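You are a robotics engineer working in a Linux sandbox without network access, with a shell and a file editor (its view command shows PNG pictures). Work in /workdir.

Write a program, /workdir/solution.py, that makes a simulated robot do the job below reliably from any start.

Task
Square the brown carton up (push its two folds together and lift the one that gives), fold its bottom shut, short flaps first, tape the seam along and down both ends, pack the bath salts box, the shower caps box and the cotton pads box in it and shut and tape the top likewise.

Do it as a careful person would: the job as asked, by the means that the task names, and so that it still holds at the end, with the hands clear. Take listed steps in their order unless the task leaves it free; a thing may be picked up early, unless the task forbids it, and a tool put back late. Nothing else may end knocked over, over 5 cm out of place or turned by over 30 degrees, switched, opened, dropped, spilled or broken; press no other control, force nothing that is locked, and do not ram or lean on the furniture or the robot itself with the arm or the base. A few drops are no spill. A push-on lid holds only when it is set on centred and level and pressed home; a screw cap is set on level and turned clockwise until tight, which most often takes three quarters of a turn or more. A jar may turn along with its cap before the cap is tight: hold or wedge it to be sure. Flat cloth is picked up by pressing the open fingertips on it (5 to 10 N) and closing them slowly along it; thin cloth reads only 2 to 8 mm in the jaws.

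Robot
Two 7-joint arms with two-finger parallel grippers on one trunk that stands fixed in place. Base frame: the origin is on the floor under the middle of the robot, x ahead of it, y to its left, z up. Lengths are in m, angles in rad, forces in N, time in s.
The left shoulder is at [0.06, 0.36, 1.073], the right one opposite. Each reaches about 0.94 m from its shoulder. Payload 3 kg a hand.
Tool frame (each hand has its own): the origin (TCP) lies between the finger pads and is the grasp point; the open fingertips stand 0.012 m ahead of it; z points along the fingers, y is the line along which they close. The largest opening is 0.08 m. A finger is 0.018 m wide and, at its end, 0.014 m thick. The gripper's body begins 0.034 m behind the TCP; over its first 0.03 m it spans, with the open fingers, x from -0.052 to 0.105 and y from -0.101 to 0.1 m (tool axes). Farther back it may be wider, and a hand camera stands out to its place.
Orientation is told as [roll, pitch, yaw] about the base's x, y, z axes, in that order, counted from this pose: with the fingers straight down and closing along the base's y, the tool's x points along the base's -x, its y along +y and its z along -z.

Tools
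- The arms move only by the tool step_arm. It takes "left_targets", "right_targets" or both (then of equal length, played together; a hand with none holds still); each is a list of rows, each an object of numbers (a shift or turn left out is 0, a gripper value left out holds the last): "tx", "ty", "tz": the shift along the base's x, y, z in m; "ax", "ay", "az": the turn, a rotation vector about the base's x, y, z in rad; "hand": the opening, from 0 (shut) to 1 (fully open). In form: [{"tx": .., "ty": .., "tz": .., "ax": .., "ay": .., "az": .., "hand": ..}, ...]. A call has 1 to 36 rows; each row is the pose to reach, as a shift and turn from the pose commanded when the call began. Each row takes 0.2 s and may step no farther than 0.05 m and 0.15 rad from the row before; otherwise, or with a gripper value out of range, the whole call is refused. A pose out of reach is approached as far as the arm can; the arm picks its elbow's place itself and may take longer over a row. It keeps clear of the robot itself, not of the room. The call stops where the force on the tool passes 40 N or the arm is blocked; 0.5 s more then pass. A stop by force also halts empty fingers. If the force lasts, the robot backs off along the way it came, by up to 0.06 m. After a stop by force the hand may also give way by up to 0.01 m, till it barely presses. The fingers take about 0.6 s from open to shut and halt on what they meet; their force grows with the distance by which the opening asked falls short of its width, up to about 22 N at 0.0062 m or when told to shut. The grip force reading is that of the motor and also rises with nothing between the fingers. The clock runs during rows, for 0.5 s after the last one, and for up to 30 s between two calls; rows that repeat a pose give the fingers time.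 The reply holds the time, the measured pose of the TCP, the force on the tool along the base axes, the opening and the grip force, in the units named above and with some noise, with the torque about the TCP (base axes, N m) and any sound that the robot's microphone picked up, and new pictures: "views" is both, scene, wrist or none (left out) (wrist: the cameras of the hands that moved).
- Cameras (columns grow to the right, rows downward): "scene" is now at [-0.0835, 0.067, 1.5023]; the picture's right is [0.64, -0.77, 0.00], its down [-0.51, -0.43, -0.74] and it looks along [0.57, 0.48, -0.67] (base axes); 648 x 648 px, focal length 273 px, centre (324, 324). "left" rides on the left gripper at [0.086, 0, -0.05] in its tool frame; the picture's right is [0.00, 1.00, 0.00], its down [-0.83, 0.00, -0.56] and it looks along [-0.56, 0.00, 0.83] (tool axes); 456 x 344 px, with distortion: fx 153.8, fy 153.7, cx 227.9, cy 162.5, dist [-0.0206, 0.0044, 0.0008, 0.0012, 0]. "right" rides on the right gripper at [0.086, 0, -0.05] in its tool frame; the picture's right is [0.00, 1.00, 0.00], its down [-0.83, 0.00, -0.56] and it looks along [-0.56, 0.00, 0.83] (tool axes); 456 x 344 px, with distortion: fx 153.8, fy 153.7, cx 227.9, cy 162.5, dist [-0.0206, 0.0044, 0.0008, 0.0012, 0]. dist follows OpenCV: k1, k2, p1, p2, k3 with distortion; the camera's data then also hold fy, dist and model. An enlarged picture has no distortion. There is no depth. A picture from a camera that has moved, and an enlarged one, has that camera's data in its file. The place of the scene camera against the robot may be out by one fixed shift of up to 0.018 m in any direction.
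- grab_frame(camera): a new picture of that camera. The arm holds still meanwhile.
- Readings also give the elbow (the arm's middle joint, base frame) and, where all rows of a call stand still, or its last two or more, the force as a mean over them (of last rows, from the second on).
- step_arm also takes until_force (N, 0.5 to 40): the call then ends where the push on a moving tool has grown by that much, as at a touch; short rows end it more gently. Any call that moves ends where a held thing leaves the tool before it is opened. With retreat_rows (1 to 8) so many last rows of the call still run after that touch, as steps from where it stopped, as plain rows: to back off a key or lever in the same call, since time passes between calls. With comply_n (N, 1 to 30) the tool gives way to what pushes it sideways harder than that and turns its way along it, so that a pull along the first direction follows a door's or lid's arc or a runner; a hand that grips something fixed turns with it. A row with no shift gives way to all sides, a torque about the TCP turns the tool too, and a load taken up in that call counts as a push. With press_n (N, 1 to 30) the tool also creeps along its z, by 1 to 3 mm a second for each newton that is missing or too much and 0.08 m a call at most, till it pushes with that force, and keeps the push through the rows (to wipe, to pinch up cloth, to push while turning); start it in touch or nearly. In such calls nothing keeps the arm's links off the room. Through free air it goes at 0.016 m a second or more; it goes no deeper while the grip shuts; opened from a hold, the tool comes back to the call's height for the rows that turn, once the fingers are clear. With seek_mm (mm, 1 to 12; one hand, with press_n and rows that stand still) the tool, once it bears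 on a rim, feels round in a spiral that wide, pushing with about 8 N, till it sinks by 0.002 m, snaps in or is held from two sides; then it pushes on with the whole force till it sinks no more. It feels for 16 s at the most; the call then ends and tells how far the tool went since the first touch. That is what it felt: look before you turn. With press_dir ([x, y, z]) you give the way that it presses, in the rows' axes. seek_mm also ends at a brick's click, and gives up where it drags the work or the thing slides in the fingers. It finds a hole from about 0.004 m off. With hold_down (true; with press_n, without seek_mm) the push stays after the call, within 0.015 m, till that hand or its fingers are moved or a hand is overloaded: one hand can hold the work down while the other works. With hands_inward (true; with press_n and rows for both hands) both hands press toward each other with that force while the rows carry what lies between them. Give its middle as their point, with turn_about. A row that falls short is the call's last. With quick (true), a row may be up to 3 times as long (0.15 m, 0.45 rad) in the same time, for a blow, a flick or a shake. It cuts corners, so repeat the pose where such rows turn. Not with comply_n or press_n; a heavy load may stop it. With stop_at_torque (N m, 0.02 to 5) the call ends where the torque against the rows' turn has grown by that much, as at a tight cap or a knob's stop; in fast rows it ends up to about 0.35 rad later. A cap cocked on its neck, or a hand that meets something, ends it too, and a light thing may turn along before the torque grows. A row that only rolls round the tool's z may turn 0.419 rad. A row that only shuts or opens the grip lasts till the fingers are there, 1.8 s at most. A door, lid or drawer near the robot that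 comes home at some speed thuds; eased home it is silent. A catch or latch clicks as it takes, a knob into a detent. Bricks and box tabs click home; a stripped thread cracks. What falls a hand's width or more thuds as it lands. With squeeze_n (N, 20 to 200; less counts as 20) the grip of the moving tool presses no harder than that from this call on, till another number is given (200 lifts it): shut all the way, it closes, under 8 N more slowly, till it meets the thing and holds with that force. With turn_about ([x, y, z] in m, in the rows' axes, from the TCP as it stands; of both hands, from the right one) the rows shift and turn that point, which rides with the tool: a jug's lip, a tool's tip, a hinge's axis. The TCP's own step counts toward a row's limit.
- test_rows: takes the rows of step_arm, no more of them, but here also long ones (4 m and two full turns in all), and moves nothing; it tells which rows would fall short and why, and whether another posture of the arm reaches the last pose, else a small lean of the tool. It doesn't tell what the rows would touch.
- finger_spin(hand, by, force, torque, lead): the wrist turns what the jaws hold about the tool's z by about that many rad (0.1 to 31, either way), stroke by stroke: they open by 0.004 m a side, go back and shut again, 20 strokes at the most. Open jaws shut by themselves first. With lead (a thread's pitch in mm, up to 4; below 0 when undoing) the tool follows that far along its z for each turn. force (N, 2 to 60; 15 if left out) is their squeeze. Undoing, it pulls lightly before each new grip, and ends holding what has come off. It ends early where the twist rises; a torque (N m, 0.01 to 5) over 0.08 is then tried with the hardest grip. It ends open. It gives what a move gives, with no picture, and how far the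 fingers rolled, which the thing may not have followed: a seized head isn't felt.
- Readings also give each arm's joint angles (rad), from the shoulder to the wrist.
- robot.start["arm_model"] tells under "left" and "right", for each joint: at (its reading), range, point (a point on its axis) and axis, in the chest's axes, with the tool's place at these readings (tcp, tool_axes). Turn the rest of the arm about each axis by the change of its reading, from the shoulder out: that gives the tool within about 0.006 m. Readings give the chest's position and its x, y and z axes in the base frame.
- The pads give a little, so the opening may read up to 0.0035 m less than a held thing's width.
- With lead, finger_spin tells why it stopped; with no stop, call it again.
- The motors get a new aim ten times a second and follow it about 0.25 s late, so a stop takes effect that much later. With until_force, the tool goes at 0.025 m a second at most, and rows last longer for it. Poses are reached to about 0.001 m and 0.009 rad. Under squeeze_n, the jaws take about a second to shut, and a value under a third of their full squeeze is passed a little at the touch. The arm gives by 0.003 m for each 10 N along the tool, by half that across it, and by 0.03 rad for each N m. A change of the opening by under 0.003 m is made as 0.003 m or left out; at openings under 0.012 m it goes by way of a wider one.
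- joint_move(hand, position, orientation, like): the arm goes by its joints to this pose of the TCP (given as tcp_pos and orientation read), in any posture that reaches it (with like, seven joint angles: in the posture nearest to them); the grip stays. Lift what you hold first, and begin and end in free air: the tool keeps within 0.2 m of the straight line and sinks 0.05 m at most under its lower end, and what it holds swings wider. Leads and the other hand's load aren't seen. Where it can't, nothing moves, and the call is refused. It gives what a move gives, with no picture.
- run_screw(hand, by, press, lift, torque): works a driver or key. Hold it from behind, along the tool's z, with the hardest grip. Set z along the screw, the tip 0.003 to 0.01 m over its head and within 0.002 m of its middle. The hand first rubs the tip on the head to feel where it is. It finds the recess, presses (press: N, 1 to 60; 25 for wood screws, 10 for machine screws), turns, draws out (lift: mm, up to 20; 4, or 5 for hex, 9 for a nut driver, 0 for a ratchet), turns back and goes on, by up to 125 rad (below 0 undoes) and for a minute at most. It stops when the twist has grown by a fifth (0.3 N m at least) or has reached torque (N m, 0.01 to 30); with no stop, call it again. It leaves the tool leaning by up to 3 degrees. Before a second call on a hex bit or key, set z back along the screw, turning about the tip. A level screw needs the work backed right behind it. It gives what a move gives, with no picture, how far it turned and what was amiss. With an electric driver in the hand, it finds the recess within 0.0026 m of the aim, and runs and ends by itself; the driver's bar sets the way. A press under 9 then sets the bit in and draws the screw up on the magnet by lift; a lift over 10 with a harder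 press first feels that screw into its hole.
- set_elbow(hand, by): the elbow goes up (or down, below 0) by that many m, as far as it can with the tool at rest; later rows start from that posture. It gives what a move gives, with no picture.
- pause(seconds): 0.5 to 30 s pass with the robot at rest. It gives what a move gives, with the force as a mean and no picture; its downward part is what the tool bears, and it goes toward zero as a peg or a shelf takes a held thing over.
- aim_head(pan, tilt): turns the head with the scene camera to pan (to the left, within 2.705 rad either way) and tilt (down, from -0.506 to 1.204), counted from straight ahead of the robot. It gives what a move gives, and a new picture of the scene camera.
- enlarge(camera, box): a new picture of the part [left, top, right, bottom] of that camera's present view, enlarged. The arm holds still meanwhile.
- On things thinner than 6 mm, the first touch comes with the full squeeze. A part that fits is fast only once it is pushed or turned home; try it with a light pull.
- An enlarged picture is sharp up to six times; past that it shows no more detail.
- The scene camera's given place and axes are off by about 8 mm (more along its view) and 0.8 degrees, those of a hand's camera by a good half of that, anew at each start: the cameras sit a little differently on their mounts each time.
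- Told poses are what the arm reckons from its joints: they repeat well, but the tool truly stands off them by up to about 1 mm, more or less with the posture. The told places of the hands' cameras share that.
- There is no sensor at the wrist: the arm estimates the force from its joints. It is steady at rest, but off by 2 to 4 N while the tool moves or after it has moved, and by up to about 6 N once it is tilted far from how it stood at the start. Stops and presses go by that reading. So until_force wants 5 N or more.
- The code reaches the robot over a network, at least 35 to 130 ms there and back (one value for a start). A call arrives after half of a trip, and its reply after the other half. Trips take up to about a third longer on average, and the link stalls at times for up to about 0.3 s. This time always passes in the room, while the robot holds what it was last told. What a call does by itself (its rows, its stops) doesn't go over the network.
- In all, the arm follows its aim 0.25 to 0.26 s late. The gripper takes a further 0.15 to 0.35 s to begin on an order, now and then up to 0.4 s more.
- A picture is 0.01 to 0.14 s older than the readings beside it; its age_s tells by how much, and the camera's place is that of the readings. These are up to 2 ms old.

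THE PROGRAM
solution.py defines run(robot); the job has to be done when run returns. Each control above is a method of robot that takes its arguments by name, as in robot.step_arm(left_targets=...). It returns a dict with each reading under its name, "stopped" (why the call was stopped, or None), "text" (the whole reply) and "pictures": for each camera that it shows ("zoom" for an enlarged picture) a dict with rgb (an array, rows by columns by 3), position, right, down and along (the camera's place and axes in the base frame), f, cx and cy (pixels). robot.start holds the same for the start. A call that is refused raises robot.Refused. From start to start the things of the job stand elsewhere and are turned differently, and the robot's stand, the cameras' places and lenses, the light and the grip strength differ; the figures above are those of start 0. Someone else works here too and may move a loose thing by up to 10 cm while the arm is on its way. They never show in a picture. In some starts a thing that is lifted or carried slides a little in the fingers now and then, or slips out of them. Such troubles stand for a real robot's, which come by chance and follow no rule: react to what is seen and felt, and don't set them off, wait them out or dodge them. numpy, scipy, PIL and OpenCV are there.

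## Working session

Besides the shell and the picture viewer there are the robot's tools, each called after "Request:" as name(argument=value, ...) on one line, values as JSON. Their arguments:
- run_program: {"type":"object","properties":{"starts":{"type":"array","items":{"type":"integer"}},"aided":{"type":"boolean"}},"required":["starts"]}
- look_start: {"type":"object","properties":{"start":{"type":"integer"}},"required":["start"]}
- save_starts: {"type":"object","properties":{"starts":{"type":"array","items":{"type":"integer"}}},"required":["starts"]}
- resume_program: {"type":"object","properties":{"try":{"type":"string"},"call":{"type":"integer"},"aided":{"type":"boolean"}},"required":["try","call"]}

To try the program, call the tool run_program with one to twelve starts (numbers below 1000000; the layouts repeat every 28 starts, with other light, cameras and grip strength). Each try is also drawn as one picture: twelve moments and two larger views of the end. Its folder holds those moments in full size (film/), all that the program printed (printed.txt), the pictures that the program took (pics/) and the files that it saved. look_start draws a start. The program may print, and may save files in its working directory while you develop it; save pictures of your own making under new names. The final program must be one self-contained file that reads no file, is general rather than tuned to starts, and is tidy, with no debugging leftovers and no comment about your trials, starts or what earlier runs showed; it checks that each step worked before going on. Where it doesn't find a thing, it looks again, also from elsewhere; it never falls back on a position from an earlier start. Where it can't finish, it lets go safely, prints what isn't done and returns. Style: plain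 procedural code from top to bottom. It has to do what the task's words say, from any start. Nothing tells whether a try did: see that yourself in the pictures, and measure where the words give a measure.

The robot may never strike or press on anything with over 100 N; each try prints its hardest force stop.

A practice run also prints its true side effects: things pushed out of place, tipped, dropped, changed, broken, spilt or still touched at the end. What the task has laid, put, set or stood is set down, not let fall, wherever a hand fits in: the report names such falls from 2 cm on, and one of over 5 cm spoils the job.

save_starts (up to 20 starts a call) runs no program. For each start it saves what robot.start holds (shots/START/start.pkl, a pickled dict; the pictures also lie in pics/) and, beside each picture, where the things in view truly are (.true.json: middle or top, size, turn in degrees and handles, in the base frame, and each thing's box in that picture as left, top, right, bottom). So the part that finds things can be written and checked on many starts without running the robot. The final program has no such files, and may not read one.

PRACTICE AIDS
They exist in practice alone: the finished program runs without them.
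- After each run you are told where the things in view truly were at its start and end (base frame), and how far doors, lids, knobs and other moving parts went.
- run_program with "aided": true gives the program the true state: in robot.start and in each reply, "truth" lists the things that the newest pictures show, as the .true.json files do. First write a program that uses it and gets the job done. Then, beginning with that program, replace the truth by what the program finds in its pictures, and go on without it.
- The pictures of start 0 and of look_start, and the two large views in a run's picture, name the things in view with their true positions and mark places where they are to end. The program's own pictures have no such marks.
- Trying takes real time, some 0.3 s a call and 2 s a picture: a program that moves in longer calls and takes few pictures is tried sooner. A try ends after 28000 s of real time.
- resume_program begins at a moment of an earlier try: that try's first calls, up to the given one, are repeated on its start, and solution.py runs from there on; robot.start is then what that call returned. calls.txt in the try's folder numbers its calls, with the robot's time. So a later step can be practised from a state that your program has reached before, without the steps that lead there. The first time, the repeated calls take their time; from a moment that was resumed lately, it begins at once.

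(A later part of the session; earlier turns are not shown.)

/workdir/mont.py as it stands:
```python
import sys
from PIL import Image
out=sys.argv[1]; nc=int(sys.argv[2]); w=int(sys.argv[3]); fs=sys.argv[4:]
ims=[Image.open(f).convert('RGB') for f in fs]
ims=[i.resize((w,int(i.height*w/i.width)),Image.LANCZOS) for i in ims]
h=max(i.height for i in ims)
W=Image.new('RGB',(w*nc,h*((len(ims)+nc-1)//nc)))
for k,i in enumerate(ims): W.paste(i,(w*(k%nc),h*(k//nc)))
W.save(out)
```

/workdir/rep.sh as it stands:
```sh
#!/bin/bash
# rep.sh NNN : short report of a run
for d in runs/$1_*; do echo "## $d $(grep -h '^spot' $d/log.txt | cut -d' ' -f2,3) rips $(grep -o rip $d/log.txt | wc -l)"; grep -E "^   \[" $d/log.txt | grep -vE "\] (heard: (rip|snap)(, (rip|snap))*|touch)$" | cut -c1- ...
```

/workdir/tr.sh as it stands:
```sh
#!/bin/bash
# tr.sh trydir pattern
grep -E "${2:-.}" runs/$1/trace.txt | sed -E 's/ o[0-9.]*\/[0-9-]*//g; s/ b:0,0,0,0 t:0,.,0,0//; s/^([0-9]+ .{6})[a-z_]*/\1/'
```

Request:
run_program(starts=[0,15,2,5,27,1,19,26], aided=true)

```text
start 0: the program ran to its end; ended at 37 s after 32 calls; force stops 0; side effects: none; picture: runs/055_start0/film.png
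truly, at the start (base frame, m): brown carton middle [0.63, 0.398, 0.744], turned -51.0 degrees; bath salts box middle [0.478, 0.563, 0.768], turned 1.0 degrees; brown carton inside top [0.598, 0.371, 0.816], turned -51.0 degrees; shower caps box middle [0.319, 0.675, 0.759], turned -53.0 degrees; cotton pads box middle [0.555, 0.757, 0.77], turned 44.0 degrees; brown carton left bottom flap middle [0.546, 0.374, 0.751], turned to 0.0 degrees (shut 90.0, open 0.0); brown carton back bottom flap middle [0.654, 0.237, 0.753], turned to 0.0 degrees (shut 90.0, open 0.0); brown carton right bottom flap middle [0.68, 0.212, 0.747], turned to -0.0 degrees (shut 90.0, open 0.0); brown carton left wall middle [0.608, 0.425, 0.751], turned to 2.0 degrees (shut 90.0, open 0.0); brown carton front bottom flap middle [0.565, 0.345, 0.744], turned to 0.0 degrees (shut 90.0, open 0.0); brown carton left top flap middle [0.67, 0.476, 0.751], turned to 0.0 degrees (shut 90.0, open 0.0); brown carton front top flap middle [0.695, 0.451, 0.744], turned to 0.0 degrees (shut 90.0, open 0.0); brown carton back wall middle [0.719, 0.29, 0.753], turned to 178.0 degrees (shut 90.0, open 0.0)
truly, at the end (base frame, m): brown carton middle [0.63, 0.398, 0.744], turned -51.0 degrees; bath salts box middle [0.478, 0.563, 0.768], turned 1.0 degrees; brown carton inside top [0.598, 0.371, 0.816], turned -51.0 degrees; shower caps box middle [0.319, 0.675, 0.759], turned -53.0 degrees; cotton pads box middle [0.555, 0.757, 0.77], turned 44.0 degrees; brown carton left bottom flap middle [0.546, 0.374, 0.751], turned to 0.0 degrees (shut 90.0, open 0.0)
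truly, parts that move: brown carton left bottom flap turns from 90 (shut) to 0 (open) degrees: 0 at the start, 0 to 0 on the way, 0 at the end; brown carton back bottom flap turns from 90 (shut) to 0 (open) degrees: 0 at the start, 0 to 0 on the way, 0 at the end; brown carton right bottom flap turns from 90 (shut) to 0 (open) degrees: -0 at the start, -0 to -0 on the way, -0 at the end; brown carton left wall turns from 90 (shut) to 0 (open) degrees: 2 at the start, 2 to 2 on the way, 2 at the end; brown carton front bottom flap turns from 90 (shut) to 0 (open) degrees: 0 at the start, 0 to 0 on the way, 0 at the end; brown carton left top flap turns from 90 (shut) to 0 (open) degrees: 0 at the start, 0 to 0 on the way, 0 at the end; brown carton front top flap turns from 90 (shut) to 0 (open) degrees: 0 at the start, 0 to 0 on the way, 0 at the end; brown carton back wall turns from 90 (shut) to 0 (open) degrees: 178 at the start, 178 to 178 on the way, 178 at the end

start 15: the program ran to its end; ended at 779 s after 370 calls; force stops 0; side effects: none; picture: runs/055_start15/film.png
truly, at the start (base frame, m): bath salts box middle [0.757, 0.215, 0.768], turned -137.0 degrees; brown carton inside top [0.676, -0.204, 0.817], turned -100.0 degrees; shower caps box middle [0.691, 0.049, 0.759], turned 39.0 degrees; cotton pads box middle [0.867, -0.006, 0.77], turned -70.0 degrees; brown carton back bottom flap middle [0.612, -0.335, 0.754], turned to 0.0 degrees (shut 90.0, open 0.0); brown carton back wall middle [0.694, -0.349, 0.754], turned to 178.0 degrees (shut 90.0, open 0.0); brown carton front bottom flap middle [0.635, -0.197, 0.745], turned to 0.0 degrees (shut 90.0, open 0.0); brown carton left bottom flap middle [0.645, -0.163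, 0.751], turned to 0.0 degrees (shut 90.0, open 0.0); brown carton back top flap middle [0.777, -0.363, 0.754], turned to 0.0 degrees (shut 90.0, open 0.0); brown carton left wall middle [0.723, -0.177, 0.751], turned to 2.0 degrees (shut 90.0, open 0.0); brown carton front top flap middle [0.8, -0.225, 0.745], turned to 0.0 degrees (shut 90.0, open 0.0); brown carton left top flap middle [0.802, -0.19, 0.751], turned to 0.0 degrees (shut 90.0, open 0.0)
truly, at the end (base frame, m): brown carton middle [0.683, -0.069, 0.793], turned 171.0 degrees; bath salts box middle [0.742, -0.006, 0.775], turned 171.0 degrees; brown carton inside top [0.694, 0.001, 0.751], turned 171.0 degrees; shower caps box middle [0.74, -0.006, 0.816], turned -9.0 degrees; cotton pads box middle [0.645, 0.007, 0.777], turned 170.0 degrees; brown carton back top flap middle [0.694, 0.038, 0.841], turned to 90.3 degrees (shut 90.0, open 0.0); brown carton front top flap middle [0.689, -0.034, 0.841], turned to 90.3 degrees (shut 90.0, open 0.0)
truly, parts that move: brown carton back bottom flap turns from 90 (shut) to 0 (open) degrees: 0 at the start, 0 to 90.4 on the way, 90 at the end; brown carton back wall turns from 90 (shut) to 0 (open) degrees: 178 at the start, 47.1 to 178 on the way, 92.7 at the end; brown carton front bottom flap turns from 90 (shut) to 0 (open) degrees: 0 at the start, -0.2 to 90.5 on the way, 90 at the end; brown carton left bottom flap turns from 90 (shut) to 0 (open) degrees: 0 at the start, 0 to 158.6 on the way, 89.7 at the end; brown carton back top flap turns from 90 (shut) to 0 (open) degrees: 0 at the start, -89 to 90.3 on the way, 90.3 at the end; brown carton left wall turns from 90 (shut) to 0 (open) degrees: 2 at the start, 2 to 132.9 on the way, 87.3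 at the end; brown carton front top flap turns from 90 (shut) to 0 (open) degrees: 0 at the start, -88.1 to 90.3 on the way, 90.3 at the end; brown carton left top flap turns from 90 (shut) to 0 (open) degrees: 0 at the start, 0 to 93.2 on the way, 90 at the end

start 2: the program ran to its end; ended at 790 s after 359 calls; force stops 0; side effects: none; picture: runs/055_start2/film.png
truly, at the start (base frame, m): brown carton middle [0.577, -0.24, 0.738], turned -95.0 degrees; bath salts box middle [0.841, -0.176, 0.761], turned -87.0 degrees; brown carton inside top [0.536, -0.237, 0.81], turned -95.0 degrees; shower caps box middle [0.742, -0.002, 0.752], turned 63.0 degrees; cotton pads box middle [0.752, -0.13, 0.763], turned 44.0 degrees; brown carton back wall middle [0.565, -0.38, 0.747], turned to 178.0 degrees (shut 90.0, open 0.0); brown carton back bottom flap middle [0.482, -0.372, 0.747], turned to 0.0 degrees (shut 90.0, open 0.0); brown carton back top flap middle [0.649, -0.387, 0.747], turned to 0.0 degrees (shut 90.0, open 0.0); brown carton front bottom flap middle [0.494, -0.233, 0.738], turned to 0.0 degrees (shut 90.0, open 0.0); brown carton left wall middle [0.581, -0.205, 0.744], turned to 2.0 degrees (shut 90.0, open 0.0); brown carton left bottom flap middle [0.501, -0.198, 0.744], turned to 0.0 degrees (shut 90.0, open 0.0); brown carton front top flap middle [0.661, -0.248, 0.738], turned to 0.0 degrees (shut 90.0, open 0.0); brown carton left top flap middle [0.66, -0.212, 0.744], turned to 0.0 degrees (shut 90.0, open 0.0)
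truly, at the end (base frame, m): brown carton middle [0.622, -0.016, 0.786], turned 5.0 degrees; bath salts box middle [0.68, -0.085, 0.768], turned 4.0 degrees; brown carton inside top [0.628, -0.088, 0.744], turned 5.0 degrees; shower caps box middle [0.682, -0.082, 0.809], turned -176.0 degrees; cotton pads box middle [0.588, -0.093, 0.77], turned -176.0 degrees; brown carton front top flap middle [0.625, -0.052, 0.834], turned to 90.3 degrees (shut 90.0, open 0.0)
truly, parts that move: brown carton back wall turns from 90 (shut) to 0 (open) degrees: 178 at the start, 47 to 178 on the way, 92.7 at the end; brown carton back bottom flap turns from 90 (shut) to 0 (open) degrees: 0 at the start, 0 to 90.4 on the way, 90 at the end; brown carton back top flap turns from 90 (shut) to 0 (open) degrees: 0 at the start, -88.8 to 90.3 on the way, 90.3 at the end; brown carton front bottom flap turns from 90 (shut) to 0 (open) degrees: 0 at the start, 0 to 90.4 on the way, 90 at the end; brown carton left wall turns from 90 (shut) to 0 (open) degrees: 2 at the start, 2 to 133 on the way, 87.3 at the end; brown carton left bottom flap turns from 90 (shut) to 0 (open) degrees: 0 at the start, 0 to 164.4 on the way, 89.7 at the end; brown carton front top flap turns from 90 (shut) to 0 (open) degrees: 0 at the start, -89.7 to 90.3 on the way, 90.3 at the end; brown carton left top flap turns from 90 (shut) to 0 (open) degrees: 0 at the start, 0 to 116.4 on the way, 89.9 at the end

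start 5: the program ran to its end; ended at 879 s after 399 calls; force stops 2, the hardest at 45 N; side effects: bath salts on the floor; shower caps on the floor; cotton pads on the floor; picture: runs/055_start5/film.png
truly, at the start (base frame, m): brown carton middle [0.583, -0.253, 0.741], turned -103.0 degrees; bath salts box middle [0.8, -0.073, 0.764], turned -89.0 degrees; brown carton inside top [0.542, -0.243, 0.812], turned -103.0 degrees; shower caps box middle [0.667, -0.117, 0.755], turned 164.0 degrees; cotton pads box middle [0.704, 0.033, 0.766], turned 29.0 degrees; brown carton back bottom flap middle [0.469, -0.37, 0.75], turned to 0.0 degrees (shut 90.0, open 0.0); brown carton back wall middle [0.551, -0.389, 0.75], turned to 178.0 degrees (shut 90.0, open 0.0); brown carton front bottom flap middle [0.502, -0.233, 0.741], turned to 0.0 degrees (shut 90.0, open 0.0); brown carton left bottom flap middle [0.513, -0.2, 0.747], turned to 0.0 degrees (shut 90.0, open 0.0); brown carton left wall middle [0.591, -0.218, 0.747], turned to 2.0 degrees (shut 90.0, open 0.0); brown carton back top flap middle [0.633, -0.408, 0.75], turned to 0.0 degrees (shut 90.0, open 0.0); brown carton front top flap middle [0.665, -0.272, 0.741], turned to 0.0 degrees (shut 90.0, open 0.0); brown carton left top flap middle [0.669, -0.237, 0.747], turned to 0.0 degrees (shut 90.0, open 0.0)
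truly, at the end (base frame, m): brown carton middle [0.225, -0.42, 0.107], turned 138.0 degrees; bath salts box middle [0.208, -0.385, 0.045], turned 167.0 degrees; shower caps box middle [0.186, -0.421, 0.047], turned -15.0 degrees; cotton pads box middle [0.149, -0.338, 0.042], turned -22.0 degrees
truly, parts that move: brown carton back bottom flap turns from 90 (shut) to 0 (open) degrees: 0 at the start, 0 to 90.4 on the way, 90 at the end; brown carton back wall turns from 90 (shut) to 0 (open) degrees: 178 at the start, 45.8 to 178 on the way, 92.8 at the end; brown carton front bottom flap turns from 90 (shut) to 0 (open) degrees: 0 at the start, -0.4 to 90.5 on the way, 90 at the end; brown carton left bottom flap turns from 90 (shut) to 0 (open) degrees: 0 at the start, 0 to 156.7 on the way, 89.7 at the end; brown carton left wall turns from 90 (shut) to 0 (open) degrees: 2 at the start, 2 to 134.2 on the way, 87.2 at the end; brown carton back top flap turns from 90 (shut) to 0 (open) degrees: 0 at the start, -88 to 90.3 on the way, 48 at the end; brown carton front top flap turns from 90 (shut) to 0 (open) degrees: 0 at the start, -87.7 to 90.4 on the way, 87.2 at the end; brown carton left top flap turns from 90 (shut) to 0 (open) degrees: 0 at the start, 0 to 116.4 on the way, 89.6 at the end

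start 27: the program ran to its end; ended at 692 s after 317 calls; force stops 0; side effects: none; picture: runs/055_start27/film.png
truly, at the start (base frame, m): brown carton middle [0.619, 0.12, 0.733], turned -75.0 degrees; bath salts box middle [0.531, 0.281, 0.756], turned 95.0 degrees; brown carton inside top [0.578, 0.11, 0.805], turned -75.0 degrees; shower caps box middle [0.59, 0.505, 0.747], turned -15.0 degrees; cotton pads box middle [0.418, 0.32, 0.758], turned 135.0 degrees; brown carton back wall middle [0.654, -0.015, 0.742], turned to 178.0 degrees (shut 90.0, open 0.0); brown carton back bottom flap middle [0.573, -0.036, 0.742], turned to 0.0 degrees (shut 90.0, open 0.0); brown carton back top flap middle [0.735, 0.006, 0.742], turned to 0.0 degrees (shut 90.0, open 0.0); brown carton front bottom flap middle [0.538, 0.099, 0.733], turned to 0.0 degrees (shut 90.0, open 0.0); brown carton left wall middle [0.61, 0.154, 0.739], turned to 2.0 degrees (shut 90.0, open 0.0); brown carton left bottom flap middle [0.533, 0.134, 0.739], turned to 0.0 degrees (shut 90.0, open 0.0); brown carton front top flap middle [0.7, 0.141, 0.733], turned to 0.0 degrees (shut 90.0, open 0.0); brown carton left top flap middle [0.687, 0.174, 0.739], turned to 0.0 degrees (shut 90.0, open 0.0); red tape gun middle [0.758, -0.242, 0.76], turned 25.0 degrees; leaflet middle [0.993, 0.145, 0.864], turned -75.0 degrees
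truly, at the end (base frame, m): brown carton middle [0.609, 0.092, 0.781], turned 176.0 degrees; bath salts box middle [0.662, 0.16, 0.763], turned 176.0 degrees; brown carton inside top [0.614, 0.163, 0.739], turned 176.0 degrees; shower caps box middle [0.661, 0.16, 0.804], turned -4.0 degrees; cotton pads box middle [0.567, 0.165, 0.765], turned -1.0 degrees; red tape gun middle [0.753, -0.239, 0.76], turned 25.0 degrees; brown carton right top flap middle [0.54, 0.169, 0.826], turned to 90.0 degrees (shut 90.0, open 0.0); brown carton front top flap middle [0.612, 0.127, 0.829], turned to 90.3 degrees (shut 90.0, open 0.0)
truly, parts that move: brown carton back wall turns from 90 (shut) to 0 (open) degrees: 178 at the start, 48.1 to 178 on the way, 92.8 at the end; brown carton back bottom flap turns from 90 (shut) to 0 (open) degrees: 0 at the start, 0 to 90.4 on the way, 90 at the end; brown carton back top flap turns from 90 (shut) to 0 (open) degrees: 0 at the start, -88.5 to 90.3 on the way, 90.3 at the end; brown carton front bottom flap turns from 90 (shut) to 0 (open) degrees: 0 at the start, 0 to 90.5 on the way, 90 at the end; brown carton left wall turns from 90 (shut) to 0 (open) degrees: 2 at the start, 2 to 131.9 on the way, 87.2 at the end; brown carton left bottom flap turns from 90 (shut) to 0 (open) degrees: 0 at the start, 0 to 157.4 on the way, 89.7 at the end; brown carton front top flap turns from 90 (shut) to 0 (open) degrees: 0 at the start, -87.1 to 90.3 on the way, 90.3 at the end; brown carton left top flap turns from 90 (shut) to 0 (open) degrees: 0 at the start, 0 to 93.3 on the way, 90 at the end

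start 1: the program ran to its end; ended at 450 s after 219 calls; force stops 2, the hardest at 41 N; side effects: none; picture: runs/055_start1/film.png
truly, at the start (base frame, m): bath salts box middle [0.505, -0.058, 0.764], turned -35.0 degrees; brown carton inside top [0.631, -0.212, 0.812], turned -94.0 degrees; shower caps box middle [0.567, 0.11, 0.755], turned 177.0 degrees; cotton pads box middle [0.749, -0.025, 0.766], turned -42.0 degrees; brown carton back bottom flap middle [0.58, -0.349, 0.749], turned to 0.0 degrees (shut 90.0, open 0.0); brown carton back wall middle [0.664, -0.354, 0.749], turned to 178.0 degrees (shut 90.0, open 0.0); red tape gun middle [0.549, -0.617, 0.768], turned -11.0 degrees; brown carton back top flap middle [0.748, -0.359, 0.749], turned to 0.0 degrees (shut 90.0, open 0.0); brown carton front bottom flap middle [0.589, -0.209, 0.741], turned to 0.0 degrees (shut 90.0, open 0.0); brown carton left bottom flap middle [0.595, -0.174, 0.747], turned to 0.0 degrees (shut 90.0, open 0.0); brown carton left wall middle [0.675, -0.179, 0.747], turned to 2.0 degrees (shut 90.0, open 0.0); brown carton front top flap middle [0.756, -0.219, 0.741], turned to 0.0 degrees (shut 90.0, open 0.0); brown carton left top flap middle [0.755, -0.184, 0.747], turned to 0.0 degrees (shut 90.0, open 0.0)
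truly, at the end (base frame, m): brown carton middle [0.637, -0.073, 0.789], turned 180.0 degrees; bath salts box middle [0.513, 0.319, 0.764], turned 0.0 degrees; brown carton inside top [0.637, -0.001, 0.747], turned 180.0 degrees; shower caps box middle [0.548, 0.39, 0.755], turned 179.0 degrees; cotton pads box middle [0.608, 0.3, 0.766], turned 0.0 degrees; brown carton back top flap middle [0.631, 0.097, 0.861], turned to -46.8 degrees (shut 90.0, open 0.0); brown carton back wall middle [0.631, 0.071, 0.789], turned to 92.7 degrees (shut 90.0, open 0.0); brown carton right wall middle [0.527, -0.001, 0.789], turned to 87.3 degrees (shut 90.0, open 0.0); brown carton back bottom flap middle [0.631, 0.035, 0.741], turned to 90.4 degrees (shut 90.0, open 0.0); brown carton right top flap middle [0.527, -0.001, 0.869], turned to -0.0 degrees (shut 90.0, open 0.0); brown carton right bottom flap middle [0.563, 0.001, 0.745], turned to 91.5 degrees (shut 90.0, open 0.0); brown carton front bottom flap middle [0.637, -0.037, 0.741], turned to 90.4 degrees (shut 90.0, open 0.0); brown carton left bottom flap middle [0.705, -0.002, 0.746], turned to 92.8 degrees (shut 90.0, open 0.0); brown carton front top flap middle [0.637, -0.099, 0.861], turned to -47.1 degrees (shut 90.0, open 0.0); brown carton left wall middle [0.741, -0.001, 0.789], turned to 87.3 degrees (shut 90.0, open 0.0); brown carton left top flap middle [0.741, -0.001, 0.869], turned to 0.0 degrees (shut 90.0, open 0.0)
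truly, parts that move: brown carton back bottom flap turns from 90 (shut) to 0 (open) degrees: 0 at the start, 0 to 90.4 on the way, 90.4 at the end; brown carton back wall turns from 90 (shut) to 0 (open) degrees: 178 at the start, 47.2 to 178 on the way, 92.7 at the end; brown carton back top flap turns from 90 (shut) to 0 (open) degrees: 0 at the start, -88.5 to 1.3 on the way, -46.8 at the end; brown carton front bottom flap turns from 90 (shut) to 0 (open) degrees: 0 at the start, 0 to 90.5 on the way, 90.4 at the end; brown carton left bottom flap turns from 90 (shut) to 0 (open) degrees: 0 at the start, 0 to 157.7 on the way, 92.8 at the end; brown carton left wall turns from 90 (shut) to 0 (open) degrees: 2 at the start, 2 to 132.8 on the way, 87.3 at the end; brown carton front top flap turns from 90 (shut) to 0 (open) degrees: 0 at the start, -89 to 1.9 on the way, -47.1 at the end; brown carton left top flap turns from 90 (shut) to 0 (open) degrees: 0 at the start, 0 to 0 on the way, 0 at the end

start 19: the program ran to its end; ended at 764 s after 340 calls; force stops 0; side effects: none; picture: runs/055_start19/film.png
truly, at the start (base frame, m): bath salts box middle [0.647, 0.186, 0.764], turned 106.0 degrees; brown carton inside top [0.668, -0.011, 0.812], turned -93.0 degrees; shower caps box middle [0.738, 0.254, 0.755], turned 147.0 degrees; cotton pads box middle [0.876, 0.204, 0.766], turned -23.0 degrees; brown carton back bottom flap middle [0.619, -0.148, 0.749], turned to 0.0 degrees (shut 90.0, open 0.0); brown carton back wall middle [0.702, -0.153, 0.749], turned to 178.0 degrees (shut 90.0, open 0.0); brown carton back top flap middle [0.786, -0.158, 0.749], turned to 0.0 degrees (shut 90.0, open 0.0); brown carton front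 bottom flap middle [0.627, -0.008, 0.741], turned to 0.0 degrees (shut 90.0, open 0.0); brown carton left bottom flap middle [0.633, 0.026, 0.747], turned to 0.0 degrees (shut 90.0, open 0.0); brown carton left wall middle [0.712, 0.022, 0.747], turned to 2.0 degrees (shut 90.0, open 0.0); brown carton front top flap middle [0.794, -0.018, 0.741], turned to 0.0 degrees (shut 90.0, open 0.0); brown carton left top flap middle [0.792, 0.017, 0.747], turned to 0.0 degrees (shut 90.0, open 0.0); red tape gun middle [0.85, -0.337, 0.768], turned 14.0 degrees
truly, at the end (base frame, m): brown carton middle [0.638, -0.07, 0.789], turned 180.0 degrees; bath salts box middle [0.686, 0.0, 0.771], turned 177.0 degrees; brown carton inside top [0.638, 0.001, 0.747], turned 180.0 degrees; shower caps box middle [0.687, 0.001, 0.812], turned 178.0 degrees; cotton pads box middle [0.589, 0.0, 0.773], turned 179.0 degrees; brown carton back top flap middle [0.633, 0.038, 0.837], turned to 90.3 degrees (shut 90.0, open 0.0); brown carton front top flap middle [0.638, -0.035, 0.837], turned to 90.3 degrees (shut 90.0, open 0.0); brown carton back wall middle [0.633, 0.073, 0.789], turned to 92.3 degrees (shut 90.0, open 0.0)
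truly, parts that move: brown carton back bottom flap turns from 90 (shut) to 0 (open) degrees: 0 at the start, 0 to 90.5 on the way, 90 at the end; brown carton back wall turns from 90 (shut) to 0 (open) degrees: 178 at the start, 46.4 to 178 on the way, 92.3 at the end; brown carton back top flap turns from 90 (shut) to 0 (open) degrees: 0 at the start, -89.6 to 90.3 on the way, 90.3 at the end; brown carton front bottom flap turns from 90 (shut) to 0 (open) degrees: 0 at the start, -0.1 to 90.6 on the way, 90 at the end; brown carton left bottom flap turns from 90 (shut) to 0 (open) degrees: 0 at the start, 0 to 159.1 on the way, 89.7 at the end; brown carton left wall turns from 90 (shut) to 0 (open) degrees: 2 at the start, 2 to 133.6 on the way, 87.7 at the end; brown carton front top flap turns from 90 (shut) to 0 (open) degrees: 0 at the start, -88.7 to 90.3 on the way, 90.3 at the end; brown carton left top flap turns from 90 (shut) to 0 (open) degrees: 0 at the start, 0 to 93.3 on the way, 90 at the end

start 26: the program ran to its end; ended at 763 s after 350 calls; force stops 0; side effects: none; picture: runs/055_start26/film.png
truly, at the start (base frame, m): brown carton middle [0.661, 0.062, 0.751], turned -51.0 degrees; bath salts box middle [0.488, 0.233, 0.774], turned -175.0 degrees; brown carton inside top [0.629, 0.035, 0.823], turned -51.0 degrees; shower caps box middle [0.521, 0.413, 0.765], turned 144.0 degrees; cotton pads box middle [0.67, 0.285, 0.776], turned 110.0 degrees; brown carton front bottom flap middle [0.596, 0.009, 0.751], turned to 0.0 degrees (shut 90.0, open 0.0); brown carton left bottom flap middle [0.577, 0.039, 0.757], turned to 0.0 degrees (shut 90.0, open 0.0); brown carton back bottom flap middle [0.684, -0.1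, 0.76], turned to 0.0 degrees (shut 90.0, open 0.0); brown carton left wall middle [0.639, 0.089, 0.757], turned to 2.0 degrees (shut 90.0, open 0.0); brown carton back wall middle [0.749, -0.048, 0.76], turned to 178.0 degrees (shut 90.0, open 0.0); brown carton left top flap middle [0.702, 0.139, 0.757], turned to 0.0 degrees (shut 90.0, open 0.0); brown carton front top flap middle [0.727, 0.114, 0.751], turned to 0.0 degrees (shut 90.0, open 0.0); brown carton back top flap middle [0.814, 0.005, 0.76], turned to 0.0 degrees (shut 90.0, open 0.0); red tape gun middle [0.855, -0.273, 0.778], turned 20.0 degrees
truly, at the end (base frame, m): brown carton middle [0.638, -0.05, 0.799], turned -178.0 degrees; bath salts box middle [0.685, 0.021, 0.781], turned -178.0 degrees; brown carton inside top [0.635, 0.022, 0.757], turned -178.0 degrees; shower caps box middle [0.685, 0.024, 0.822], turned -179.0 degrees; cotton pads box middle [0.585, 0.017, 0.783], turned 2.0 degrees; brown carton back top flap middle [0.627, 0.058, 0.847], turned to 90.3 degrees (shut 90.0, open 0.0); brown carton front top flap middle [0.636, -0.014, 0.847], turned to 90.3 degrees (shut 90.0, open 0.0)
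truly, parts that move: brown carton front bottom flap turns from 90 (shut) to 0 (open) degrees: 0 at the start, -0.4 to 90.5 on the way, 90 at the end; brown carton left bottom flap turns from 90 (shut) to 0 (open) degrees: 0 at the start, 0 to 156.1 on the way, 89.7 at the end; brown carton back bottom flap turns from 90 (shut) to 0 (open) degrees: 0 at the start, 0 to 90.4 on the way, 90 at the end; brown carton left wall turns from 90 (shut) to 0 (open) degrees: 2 at the start, 2 to 133.6 on the way, 87.2 at the end; brown carton back wall turns from 90 (shut) to 0 (open) degrees: 178 at the start, 46.4 to 178 on the way, 92.8 at the end; brown carton left top flap turns from 90 (shut) to 0 (open) degrees: 0 at the start, 0 to 93.2 on the way, 90 at the end; brown carton front top flap turns from 90 (shut) to 0 (open) degrees: 0 at the start, -88 to 90.3 on the way, 90.3 at the end; brown carton back top flap turns from 90 (shut) to 0 (open) degrees: 0 at the start, -88.5 to 90.3 on the way, 90.3 at the end
```

```bash
cd /workdir; ./rep.sh 055; grep -h "^tape" runs/055_*/log.txt | tr '\n' ';'; echo; cat runs/055_start0/log.txt | cut -c1-150; tail -4 runs/055_start1/log.txt | cut -c1-150;  tail -5 runs/055_start1/trace.txt; sed -n '/== 12/,$p' runs/055_start5/log.txt | cut -c1-150
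```

```text
## runs/055_start0  rips 0
FAIL @31 Trouble('there is no room on the table where both hands reach') [('choose_spot', 624)] w178 b:0,0,0,0 t:0,-,0,0 
## runs/055_start1 (630,0,738) 0 rips 11
   [216] stopped in row 9 (left hand): the force on the tool passed its limit at 40 N
   [218] stopped in row 1 (left hand): the force on the tool passed its limit at 41 N
FAIL @218 Trouble('stopped in row 1 (left hand): the force on the tool passed its limit at 41 N') [('pack', 1195), ('put_in', 1177), ('pick_box', 676), ('stand_aside', 244), ('withdraw', 234), ('move', 205)] w93 b:92,93,90,90 t:0,0,-47,-46 
## runs/055_start15 (690,0,742) 0 rips 26
== END @370 t779 w93 b:89,91,90,90 t:90,88,90,90
## runs/055_start19 (635,0,738) 0 rips 24
== END @340 t763 w92 b:89,92,90,90 t:90,88,90,90
## runs/055_start2 (624,-88,735) -8 rips 25
== END @359 t789 w93 b:89,89,90,90 t:89,88,90,90
## runs/055_start26 (630,22,749) 2 rips 25
== END @350 t762 w93 b:89,90,90,90 t:90,88,90,90
## runs/055_start27 (609,163,731) 15 rips 23
== END @317 t691 w93 b:89,90,90,90 t:90,90,90,90
## runs/055_start5 (614,-142,739) -13 rips 11
   [384] stopped in row 4 (right hand): the force on the tool passed its limit at 45 N
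   [385] stopped in row 8 (right hand): the force on the tool passed its limit at 45 N
   [389] heard: thud, thud, thud
FAIL @398 Trouble('the carton does not stand as it should') [('tape', 1133), ('find_carton', 482), ('fit_carton', 1308), ('fit_carton', 512)] w93 b:89,89,90,90 t:89,89,87,48 
tape True held (-3,0,2,0,-8,0);tape True held (-2,0,3,0,24,0);tape True held (-3,0,3,0,20,0);tape True held (-2,0,0,0,-14,0);tape True held (-3,0,1,0,-17,0);tape True held (-2,0,2,0,11,0);tape True held (-11,0,22,0,-43,0);tape True held (-3,0,1,0,-1,0);tape True held (-3,0,1,0,-6,0);tape True held (-3,0,5,0,26,0);tape True held (-3,0,6,0,33,0);tape True held (-2,0,1,0,-10,0);
== 0 calibrate the scene camera @0 t0
== 1 feel the table @19 t16
24 carton (677,346) 130 q0.93 err(3,3) 1.1 z-3.0
   [26] touch
28 carton (676,345) 130 q0.92 err(2,2) 1.0 z-1.3
== 2 choose a work spot @29 t35
31 tape g (943,191) 48 q0.96 err(-1,1) -0.1 z-1.3
FAIL @31 Trouble('there is no room on the table where both hands reach') [('choose_spot', 624)] w178 b:0,0,0,0 t:0,-,0,0 [-0.169, -0.529, -0.159, 2.35
   [216] stopped in row 9 (left hand): the force on the tool passed its limit at 40 N
   [217] touch
   [218] stopped in row 1 (left hand): the force on the tool passed its limit at 41 N
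FAIL @218 Trouble('stopped in row 1 (left hand): the force on the tool passed its limit at 41 N (the readings are from after the stop); the commanded 
213 pick_box:670 L(480,301,900) f(-1,0,1) o68.0/0 R(500,-380,1090) f(2,0,0) o80.1/0 w93 b:92,93,90,90 t:0,0,-47,-46
215 pick_box:674 L(480,301,839) f(-1,1,1) o68.0/0 R(500,-380,1090) f(2,0,0) o80.1/0 w93 b:92,93,90,90 t:0,0,-47,-46
216 pick_box:675 L(480,301,801) f(0,1,1) o68.0/0 R(500,-380,1090) f(2,0,0) o80.1/0 w93 b:92,93,90,90 t:0,0,-47,-46
217 pick_box:675 L(479,301,801) f(-1,1,1) o68.0/0 R(500,-380,1090) f(2,0,0) o80.1/0 w93 b:92,93,90,90 t:0,0,-47,-46
218 withdraw:234 L(479,301,801) f(0,1,2) o68.0/0 R(500,-380,1090) f(2,0,0) o80.1/0 w93 b:92,93,90,90 t:0,0,-47,-46
== 12 fold the top shut @265 t545
273 CARTON (617,-145) 77 q0.93 [-3.  1.  1. -0. -1.] err(4,-1) 0.3 w93 b:90,90,90,90 t:0,0,-4,-4
279 CARTON (617,-145) 77 q0.96 [-2. 70. 74. -7. -1.] err(3,-2) -0.2 w93 b:89,90,90,90 t:69,54,-4,-4
287 CARTON (615,-143) 7 q0.83 [-4. 79. 70. -6. -3.] err(1,-1) -0.4 w93 b:89,90,90,90 t:69,54,-4,-4
301 CARTON (615,-142) 6 q0.90 [-4. 84. 84. 51. 52.] err(0,0) -0.4 w93 b:89,89,90,90 t:88,88,50,51
== 13 tape the top @301 t642
302 tape g (624,-775) 10 q0.98 err(0,0) -0.6 z-0.3
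304 tape g (624,-775) 10 q0.93 err(0,0) -0.6 z-0.3
   [347] touch
351 CARTON (619,-138) 9 q0.91 [-5. 93. 93. 54. 52.] err(0,0) -0.5 w93 b:89,89,90,90 t:88,88,53,52
352 tape g (626,-774) 10 q0.98 err(0,-1) 0.1 z-0.3
354 tape g (626,-774) 10 q0.92 err(0,-1) 0.2 z-0.3
   [384] stopped in row 4 (right hand): the force on the tool passed its limit at 45 N
   [385] stopped in row 8 (right hand): the force on the tool passed its limit at 45 N
   [389] heard: thud, thud, thud
   [391] touch
FAIL @398 Trouble('the carton does not stand as it should') [('tape', 1133), ('find_carton', 482), ('fit_carton', 1308), ('fit_carton', 512)] w93 b:89
```

```bash
cd /workdir && sed -n '/== 10/,$p' runs/055_start1/log.txt | cut -c1-100 | head -9; tail -1 runs/055_start1/log.txt | rev | cut -c1-130 | rev; ls runs/055_start1/pics/*.png | tail -2; python3 mont.py pics/m.png 2 600 runs/055_start1/fit_214.jpg $(ls runs/055_start1/pics/*.png | tail -1); ./tr.sh 055_start5 | awk '$1>=311 && $1<=392' | sed -E 's/ w93 b:[0-9,]*//' | cut -c1-100
```

```text
== 10 turn the carton over @194 t396
   [200] touch
204 CARTON (637,-1) -0 q0.95 [-3.  3. -0.  2.  3.] err(2,-1) 0.2 w93 b:93,93,90,90 t:0,0,1,0
== 11 pack the three boxes @204 t426
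211 CARTON (636,-2) -0 q0.96 [ -2.   2.  -1. -46. -45.] err(2,-1) -0.2 w93 b:92,93,90,90 t:0,0,-47,-
212 bath s (490,301) 1 q0.59 err(1,1) 0.7 z-0.7
214 bath s (490,301) 1 q0.59 err(1,1) 0.9 z-0.7
   [216] stopped in row 9 (left hand): the force on the tool passed its limit at 40 N
   [217] touch
runs/055_start1/pics/250_zoom.png
runs/055_start1/pics/255_zoom.png
311 lay_st:1091 L(573,258,1091) f(2,0,-1) R(604,-795,794) f(1,0,-5) t:88,88,50,51
312 lay_st:1092 L(573,258,1091) f(1,0,0) R(652,-344,1064) f(0,2,0) t:88,88,50,51
313 lay_st:1092 L(573,258,1091) f(1,0,-1) R(668,-132,1095) f(1,1,-2) t:88,88,50,51
315 lay_st:1095 L(573,258,1091) f(1,1,-2) R(781,-114,1087) f(1,2,-4) t:88,88,50,51
316 lay_st:1097 L(545,-149,910) f(1,-1,-2) R(781,-115,1087) f(0,3,-1) t:88,88,50,51
317 lay_st:1098 L(547,-150,861) f(0,-1,9) R(780,-115,1087) f(0,3,-1) t:89,89,73,72
318 lay_st:1099 L(547,-151,851) f(-3,0,18) R(780,-114,1088) f(0,3,-1) t:89,89,90,89
319 roll_t:1070 L(547,-151,851) f(-3,0,18) R(776,-115,968) f(2,4,-1) t:89,89,90,90
320 roll_t:1070 L(547,-151,851) f(-3,0,18) R(762,-117,968) f(6,4,-3) t:89,89,90,90
321 roll_t:1070 L(547,-151,851) f(-3,0,18) R(758,-117,968) f(8,4,-1) t:89,89,90,90
322 roll_t:1070 L(547,-151,851) f(-3,0,18) R(754,-118,969) f(8,5,-1) t:89,89,90,90
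323 roll_t:1070 L(547,-151,851) f(-3,0,18) R(751,-118,969) f(8,4,-2) t:89,89,90,90
324 roll_t:1070 L(547,-151,851) f(-4,0,19) R(750,-119,996) f(7,4,-2) t:89,89,90,90
325 roll_t:1070 L(547,-151,851) f(-3,0,18) R(749,-118,1028) f(2,2,0) t:89,89,90,90
326 roll_t:1070 L(547,-151,851) f(-2,0,18) R(723,-120,1022) f(2,2,11) t:90,90,90,90
327 lay_st:1106 L(545,-149,901) f(2,-2,-2) R(723,-120,1022) f(1,2,12) t:90,90,90,53
328 lay_st:1107 L(522,49,901) f(1,-2,-2) R(723,-120,1022) f(1,2,11) t:90,90,90,53
329 roll_t:1070 L(522,49,901) f(1,-1,-2) R(580,-137,1026) f(3,5,12) t:90,90,90,53
330 lay_st:1110 L(649,-82,874) f(-2,-1,-1) R(580,-137,1026) f(4,5,11) t:90,90,90,53
331 lay_st:1111 L(649,-81,854) f(-4,2,12) R(579,-137,1026) f(4,5,11) t:90,90,90,53
332 roll_t:1070 L(649,-81,854) f(-4,2,12) R(516,-144,1026) f(2,4,12) t:90,90,90,53
333 roll_t:1070 L(649,-81,854) f(-5,3,13) R(320,-167,873) f(2,2,-2) t:89,89,90,53
334 roll_t:1070 L(650,-81,854) f(2,1,12) R(329,-166,873) f(-4,0,-2) t:89,89,90,53
335 roll_t:1070 L(651,-82,854) f(3,0,12) R(330,-166,872) f(-7,0,-1) t:89,89,90,53
336 roll_t:1070 L(652,-81,854) f(6,0,11) R(332,-165,872) f(-8,0,-2) t:89,89,90,53
337 roll_t:1070 L(652,-81,854) f(6,-1,10) R(334,-165,872) f(-9,0,-2) t:89,89,89,53
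338 roll_t:1070 L(652,-80,854) f(6,-1,11) R(334,-165,847) f(-9,2,-1) t:89,89,89,53
339 roll_t:1070 L(652,-80,854) f(3,0,11) R(429,-155,958) f(0,4,-2) t:89,89,90,53
340 roll_t:1070 L(652,-80,854) f(3,0,11) R(452,-152,966) f(0,3,-3) t:89,89,90,53
341 roll_t:1070 L(652,-80,854) f(4,-1,10) R(405,-157,1059) f(1,3,-2) t:89,89,90,53
342 put_gu:1043 L(642,-33,917) f(0,-2,-2) R(405,-157,1059) f(0,2,-2) t:88,88,53,52
343 withdr:234 L(573,258,1091) f(1,-1,-2) R(405,-157,1059) f(0,3,-2) t:88,88,53,52
345 put_gu:1050 L(573,258,1091) f(1,-1,-1) R(586,-638,1010) f(2,3,-3) t:88,88,53,52
346 put_gu:1050 L(573,258,1091) f(1,-1,-1) R(600,-796,784) f(1,0,-4) t:88,88,53,52
347 put_gu:1052 L(573,258,1091) f(1,-1,-1) R(599,-796,764) f(2,2,-2) t:88,88,53,52
348 releas:984 L(573,258,1091) f(1,-1,0) R(599,-796,764) f(2,1,0) t:88,88,53,52
349 releas:985 L(573,258,1091) f(1,-2,0) R(594,-797,865) f(1,0,0) t:88,88,53,52
350 withdr:234 L(572,257,1091) f(2,-2,0) R(402,-483,1090) f(2,0,1) t:88,88,53,52
353 take_h:964 L(572,257,1091) f(2,-1,0) R(573,-854,905) f(2,0,2) t:88,88,53,52
355 take_h:969 L(572,257,1091) f(2,-1,-1) R(595,-796,814) f(0,2,-1) t:88,88,53,52
356 take_h:970 L(572,257,1091) f(2,-1,-1) R(595,-796,764) f(1,0,0) t:88,88,53,52
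357 take_h:971 L(572,257,1091) f(2,-1,-1) R(595,-796,764) f(1,0,0) t:88,88,53,52
358 take_h:972 L(572,257,1091) f(2,-1,-1) R(606,-794,764) f(2,0,-1) t:88,88,53,52
359 take_h:973 L(572,257,1091) f(2,-1,-1) R(606,-794,764) f(2,0,-1) t:88,88,53,52
360 take_h:974 L(572,257,1091) f(2,-1,-1) R(606,-794,764) f(1,0,0) t:88,88,53,52
361 lay_st:1091 L(572,257,1091) f(2,-1,-1) R(605,-794,794) f(3,2,-6) t:88,88,53,52
362 lay_st:1092 L(572,257,1091) f(0,-1,-1) R(660,-338,1065) f(2,1,-2) t:88,88,53,52
363 lay_st:1092 L(573,257,1091) f(1,-2,-1) R(672,-126,1095) f(0,4,-1) t:88,88,53,52
365 lay_st:1095 L(572,257,1091) f(0,0,0) R(783,-103,1087) f(3,2,-2) t:88,88,53,52
366 lay_st:1097 L(550,-150,911) f(0,0,-2) R(783,-103,1087) f(4,3,-2) t:88,88,53,52
367 lay_st:1098 L(550,-150,861) f(1,0,8) R(783,-103,1087) f(4,3,-2) t:89,89,73,71
368 lay_st:1099 L(550,-151,851) f(0,-1,19) R(783,-103,1087) f(4,2,-2) t:89,89,90,88
369 roll_t:1070 L(550,-151,851) f(1,-2,20) R(779,-103,968) f(2,4,-1) t:89,89,90,89
370 roll_t:1070 L(550,-151,851) f(1,-2,19) R(764,-106,968) f(7,4,-2) t:89,89,90,89
371 roll_t:1070 L(550,-151,851) f(1,-2,19) R(761,-107,968) f(10,3,-2) t:89,89,90,89
372 roll_t:1070 L(550,-151,851) f(1,-2,20) R(757,-108,968) f(10,3,-2) t:89,89,90,89
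373 roll_t:1070 L(550,-151,851) f(0,-2,19) R(753,-108,968) f(9,3,-2) t:89,89,90,89
374 roll_t:1070 L(550,-151,851) f(1,-2,19) R(753,-107,996) f(7,3,-2) t:89,89,90,89
375 roll_t:1070 L(550,-151,851) f(1,-2,20) R(751,-107,1028) f(2,2,-2) t:89,89,90,89
376 roll_t:1070 L(550,-151,851) f(1,-2,18) R(728,-112,1023) f(11,3,10) t:90,90,90,89
377 lay_st:1106 L(550,-148,901) f(1,0,-2) R(726,-112,1018) f(6,2,3) t:88,89,53,53
378 lay_st:1107 L(520,48,902) f(0,-1,-1) R(726,-112,1018) f(6,2,4) t:88,88,53,52
379 roll_t:1070 L(520,48,901) f(0,-1,-1) R(583,-133,1023) f(5,6,6) t:88,88,41,52
380 lay_st:1110 L(651,-78,874) f(-1,0,-1) R(583,-133,1023) f(5,6,6) t:88,88,41,52
381 lay_st:1111 L(650,-78,847) f(0,-2,-1) R(583,-133,1023) f(5,6,7) t:88,88,41,52
382 roll_t:1070 L(650,-78,848) f(0,-2,-1) R(519,-142,1022) f(4,6,6) t:88,90,42,52
383 roll_t:1070 L(650,-78,848) f(-1,-1,-2) R(319,-169,877) f(-19,8,25) t:90,90,90,48
384 roll_t:1070 L(651,-78,847) f(-1,0,-2) R(324,-166,878) f(-4,5,5) t:89,89,86,47
385 roll_t:1070 L(650,-78,848) f(0,-2,-1) R(326,-166,879) f(-5,6,5) t:89,89,86,47
386 put_gu:1043 L(642,-29,918) f(0,0,-1) R(326,-166,879) f(-7,5,5) t:89,89,86,47
387 withdr:234 L(573,257,1092) f(-1,-2,-2) R(326,-166,879) f(-6,6,5) t:89,89,87,48
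389 put_gu:1050 L(574,257,1091) f(1,-1,-2) R(587,-523,1045) f(1,1,-1) t:89,89,87,48
390 put_gu:1050 L(573,257,1091) f(1,0,-2) R(603,-797,782) f(1,0,0) t:89,89,87,48
391 put_gu:1052 L(573,257,1091) f(1,0,-2) R(604,-797,765) f(1,1,-1) t:89,89,87,48
392 releas:984 L(573,257,1091) f(1,0,-2) R(603,-796,765) f(1,1,1) t:89,89,87,48bash: rev: command not found
bash: rev: command not found
```

View /workdir/pics/m.png

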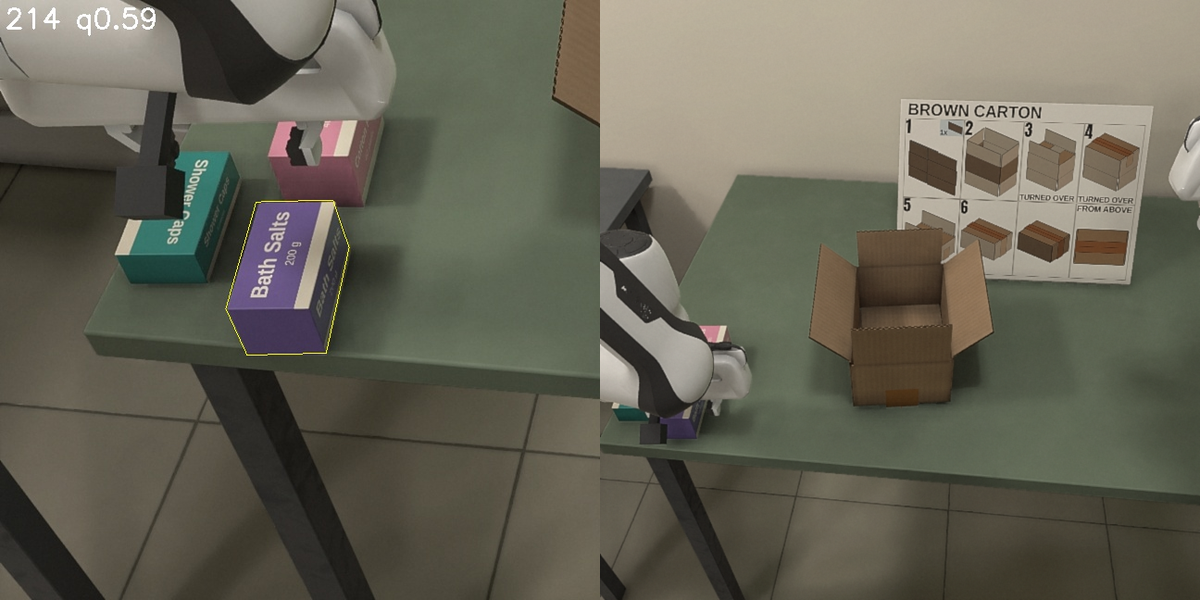

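```bash
cd /workdir && ls runs/055_start5/film; sed -n '326p;331p;376p;383p' runs/055_start5/calls.txt; ls runs/055_start5/fit_1[4-9]*; sed -n '/== 9/,/== 10/p' runs/055_start5/log.txt | cut -c1-100; python3 mont.py pics/m.png 3 430 runs/055_start5/fit_314.jpg runs/055_start5/fit_364.jpg runs/055_start5/fit_304.jpg runs/055_start5/fit_351.jpg
```

```text
00_0s.png
01_23s.png
02_49s.png
03_80s.png
04_126s.png
05_187s.png
06_301s.png
07_422s.png
08_521s.png
09_613s.png
10_756s.png
11_879s.png
326 691.8 s step_arm
331 707.6 s step_arm
376 812.7 s step_arm
383 838.6 s step_arm
runs/055_start5/fit_141.jpg
runs/055_start5/fit_149.jpg
runs/055_start5/fit_150.jpg
runs/055_start5/fit_152.jpg
runs/055_start5/fit_162.jpg
runs/055_start5/fit_196.jpg
== 9 tape the bottom @149 t275
150 tape g (624,-776) 11 q0.98 err(-1,-1) -0.1 z-0.3
152 tape g (624,-776) 11 q0.87 err(-1,-1) -0.2 z-0.3
   [168] heard: rip
   [169] heard: rip
   [171] heard: rip
   [174] heard: rip, rip, rip, rip
   [177] heard: rip, rip
   [181] heard: rip
   [183] heard: rip
   [186] heard: snap
196 CARTON (625,-146) 10 q0.97 [ 1. 90. 81. 85. 94.] err(1,-1) -0.9 w93 b:94,93,90,90 t:0,0,1,1
tape True held (-2,0,1,0,-10,0)
== 10 turn the carton over @197 t391
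```

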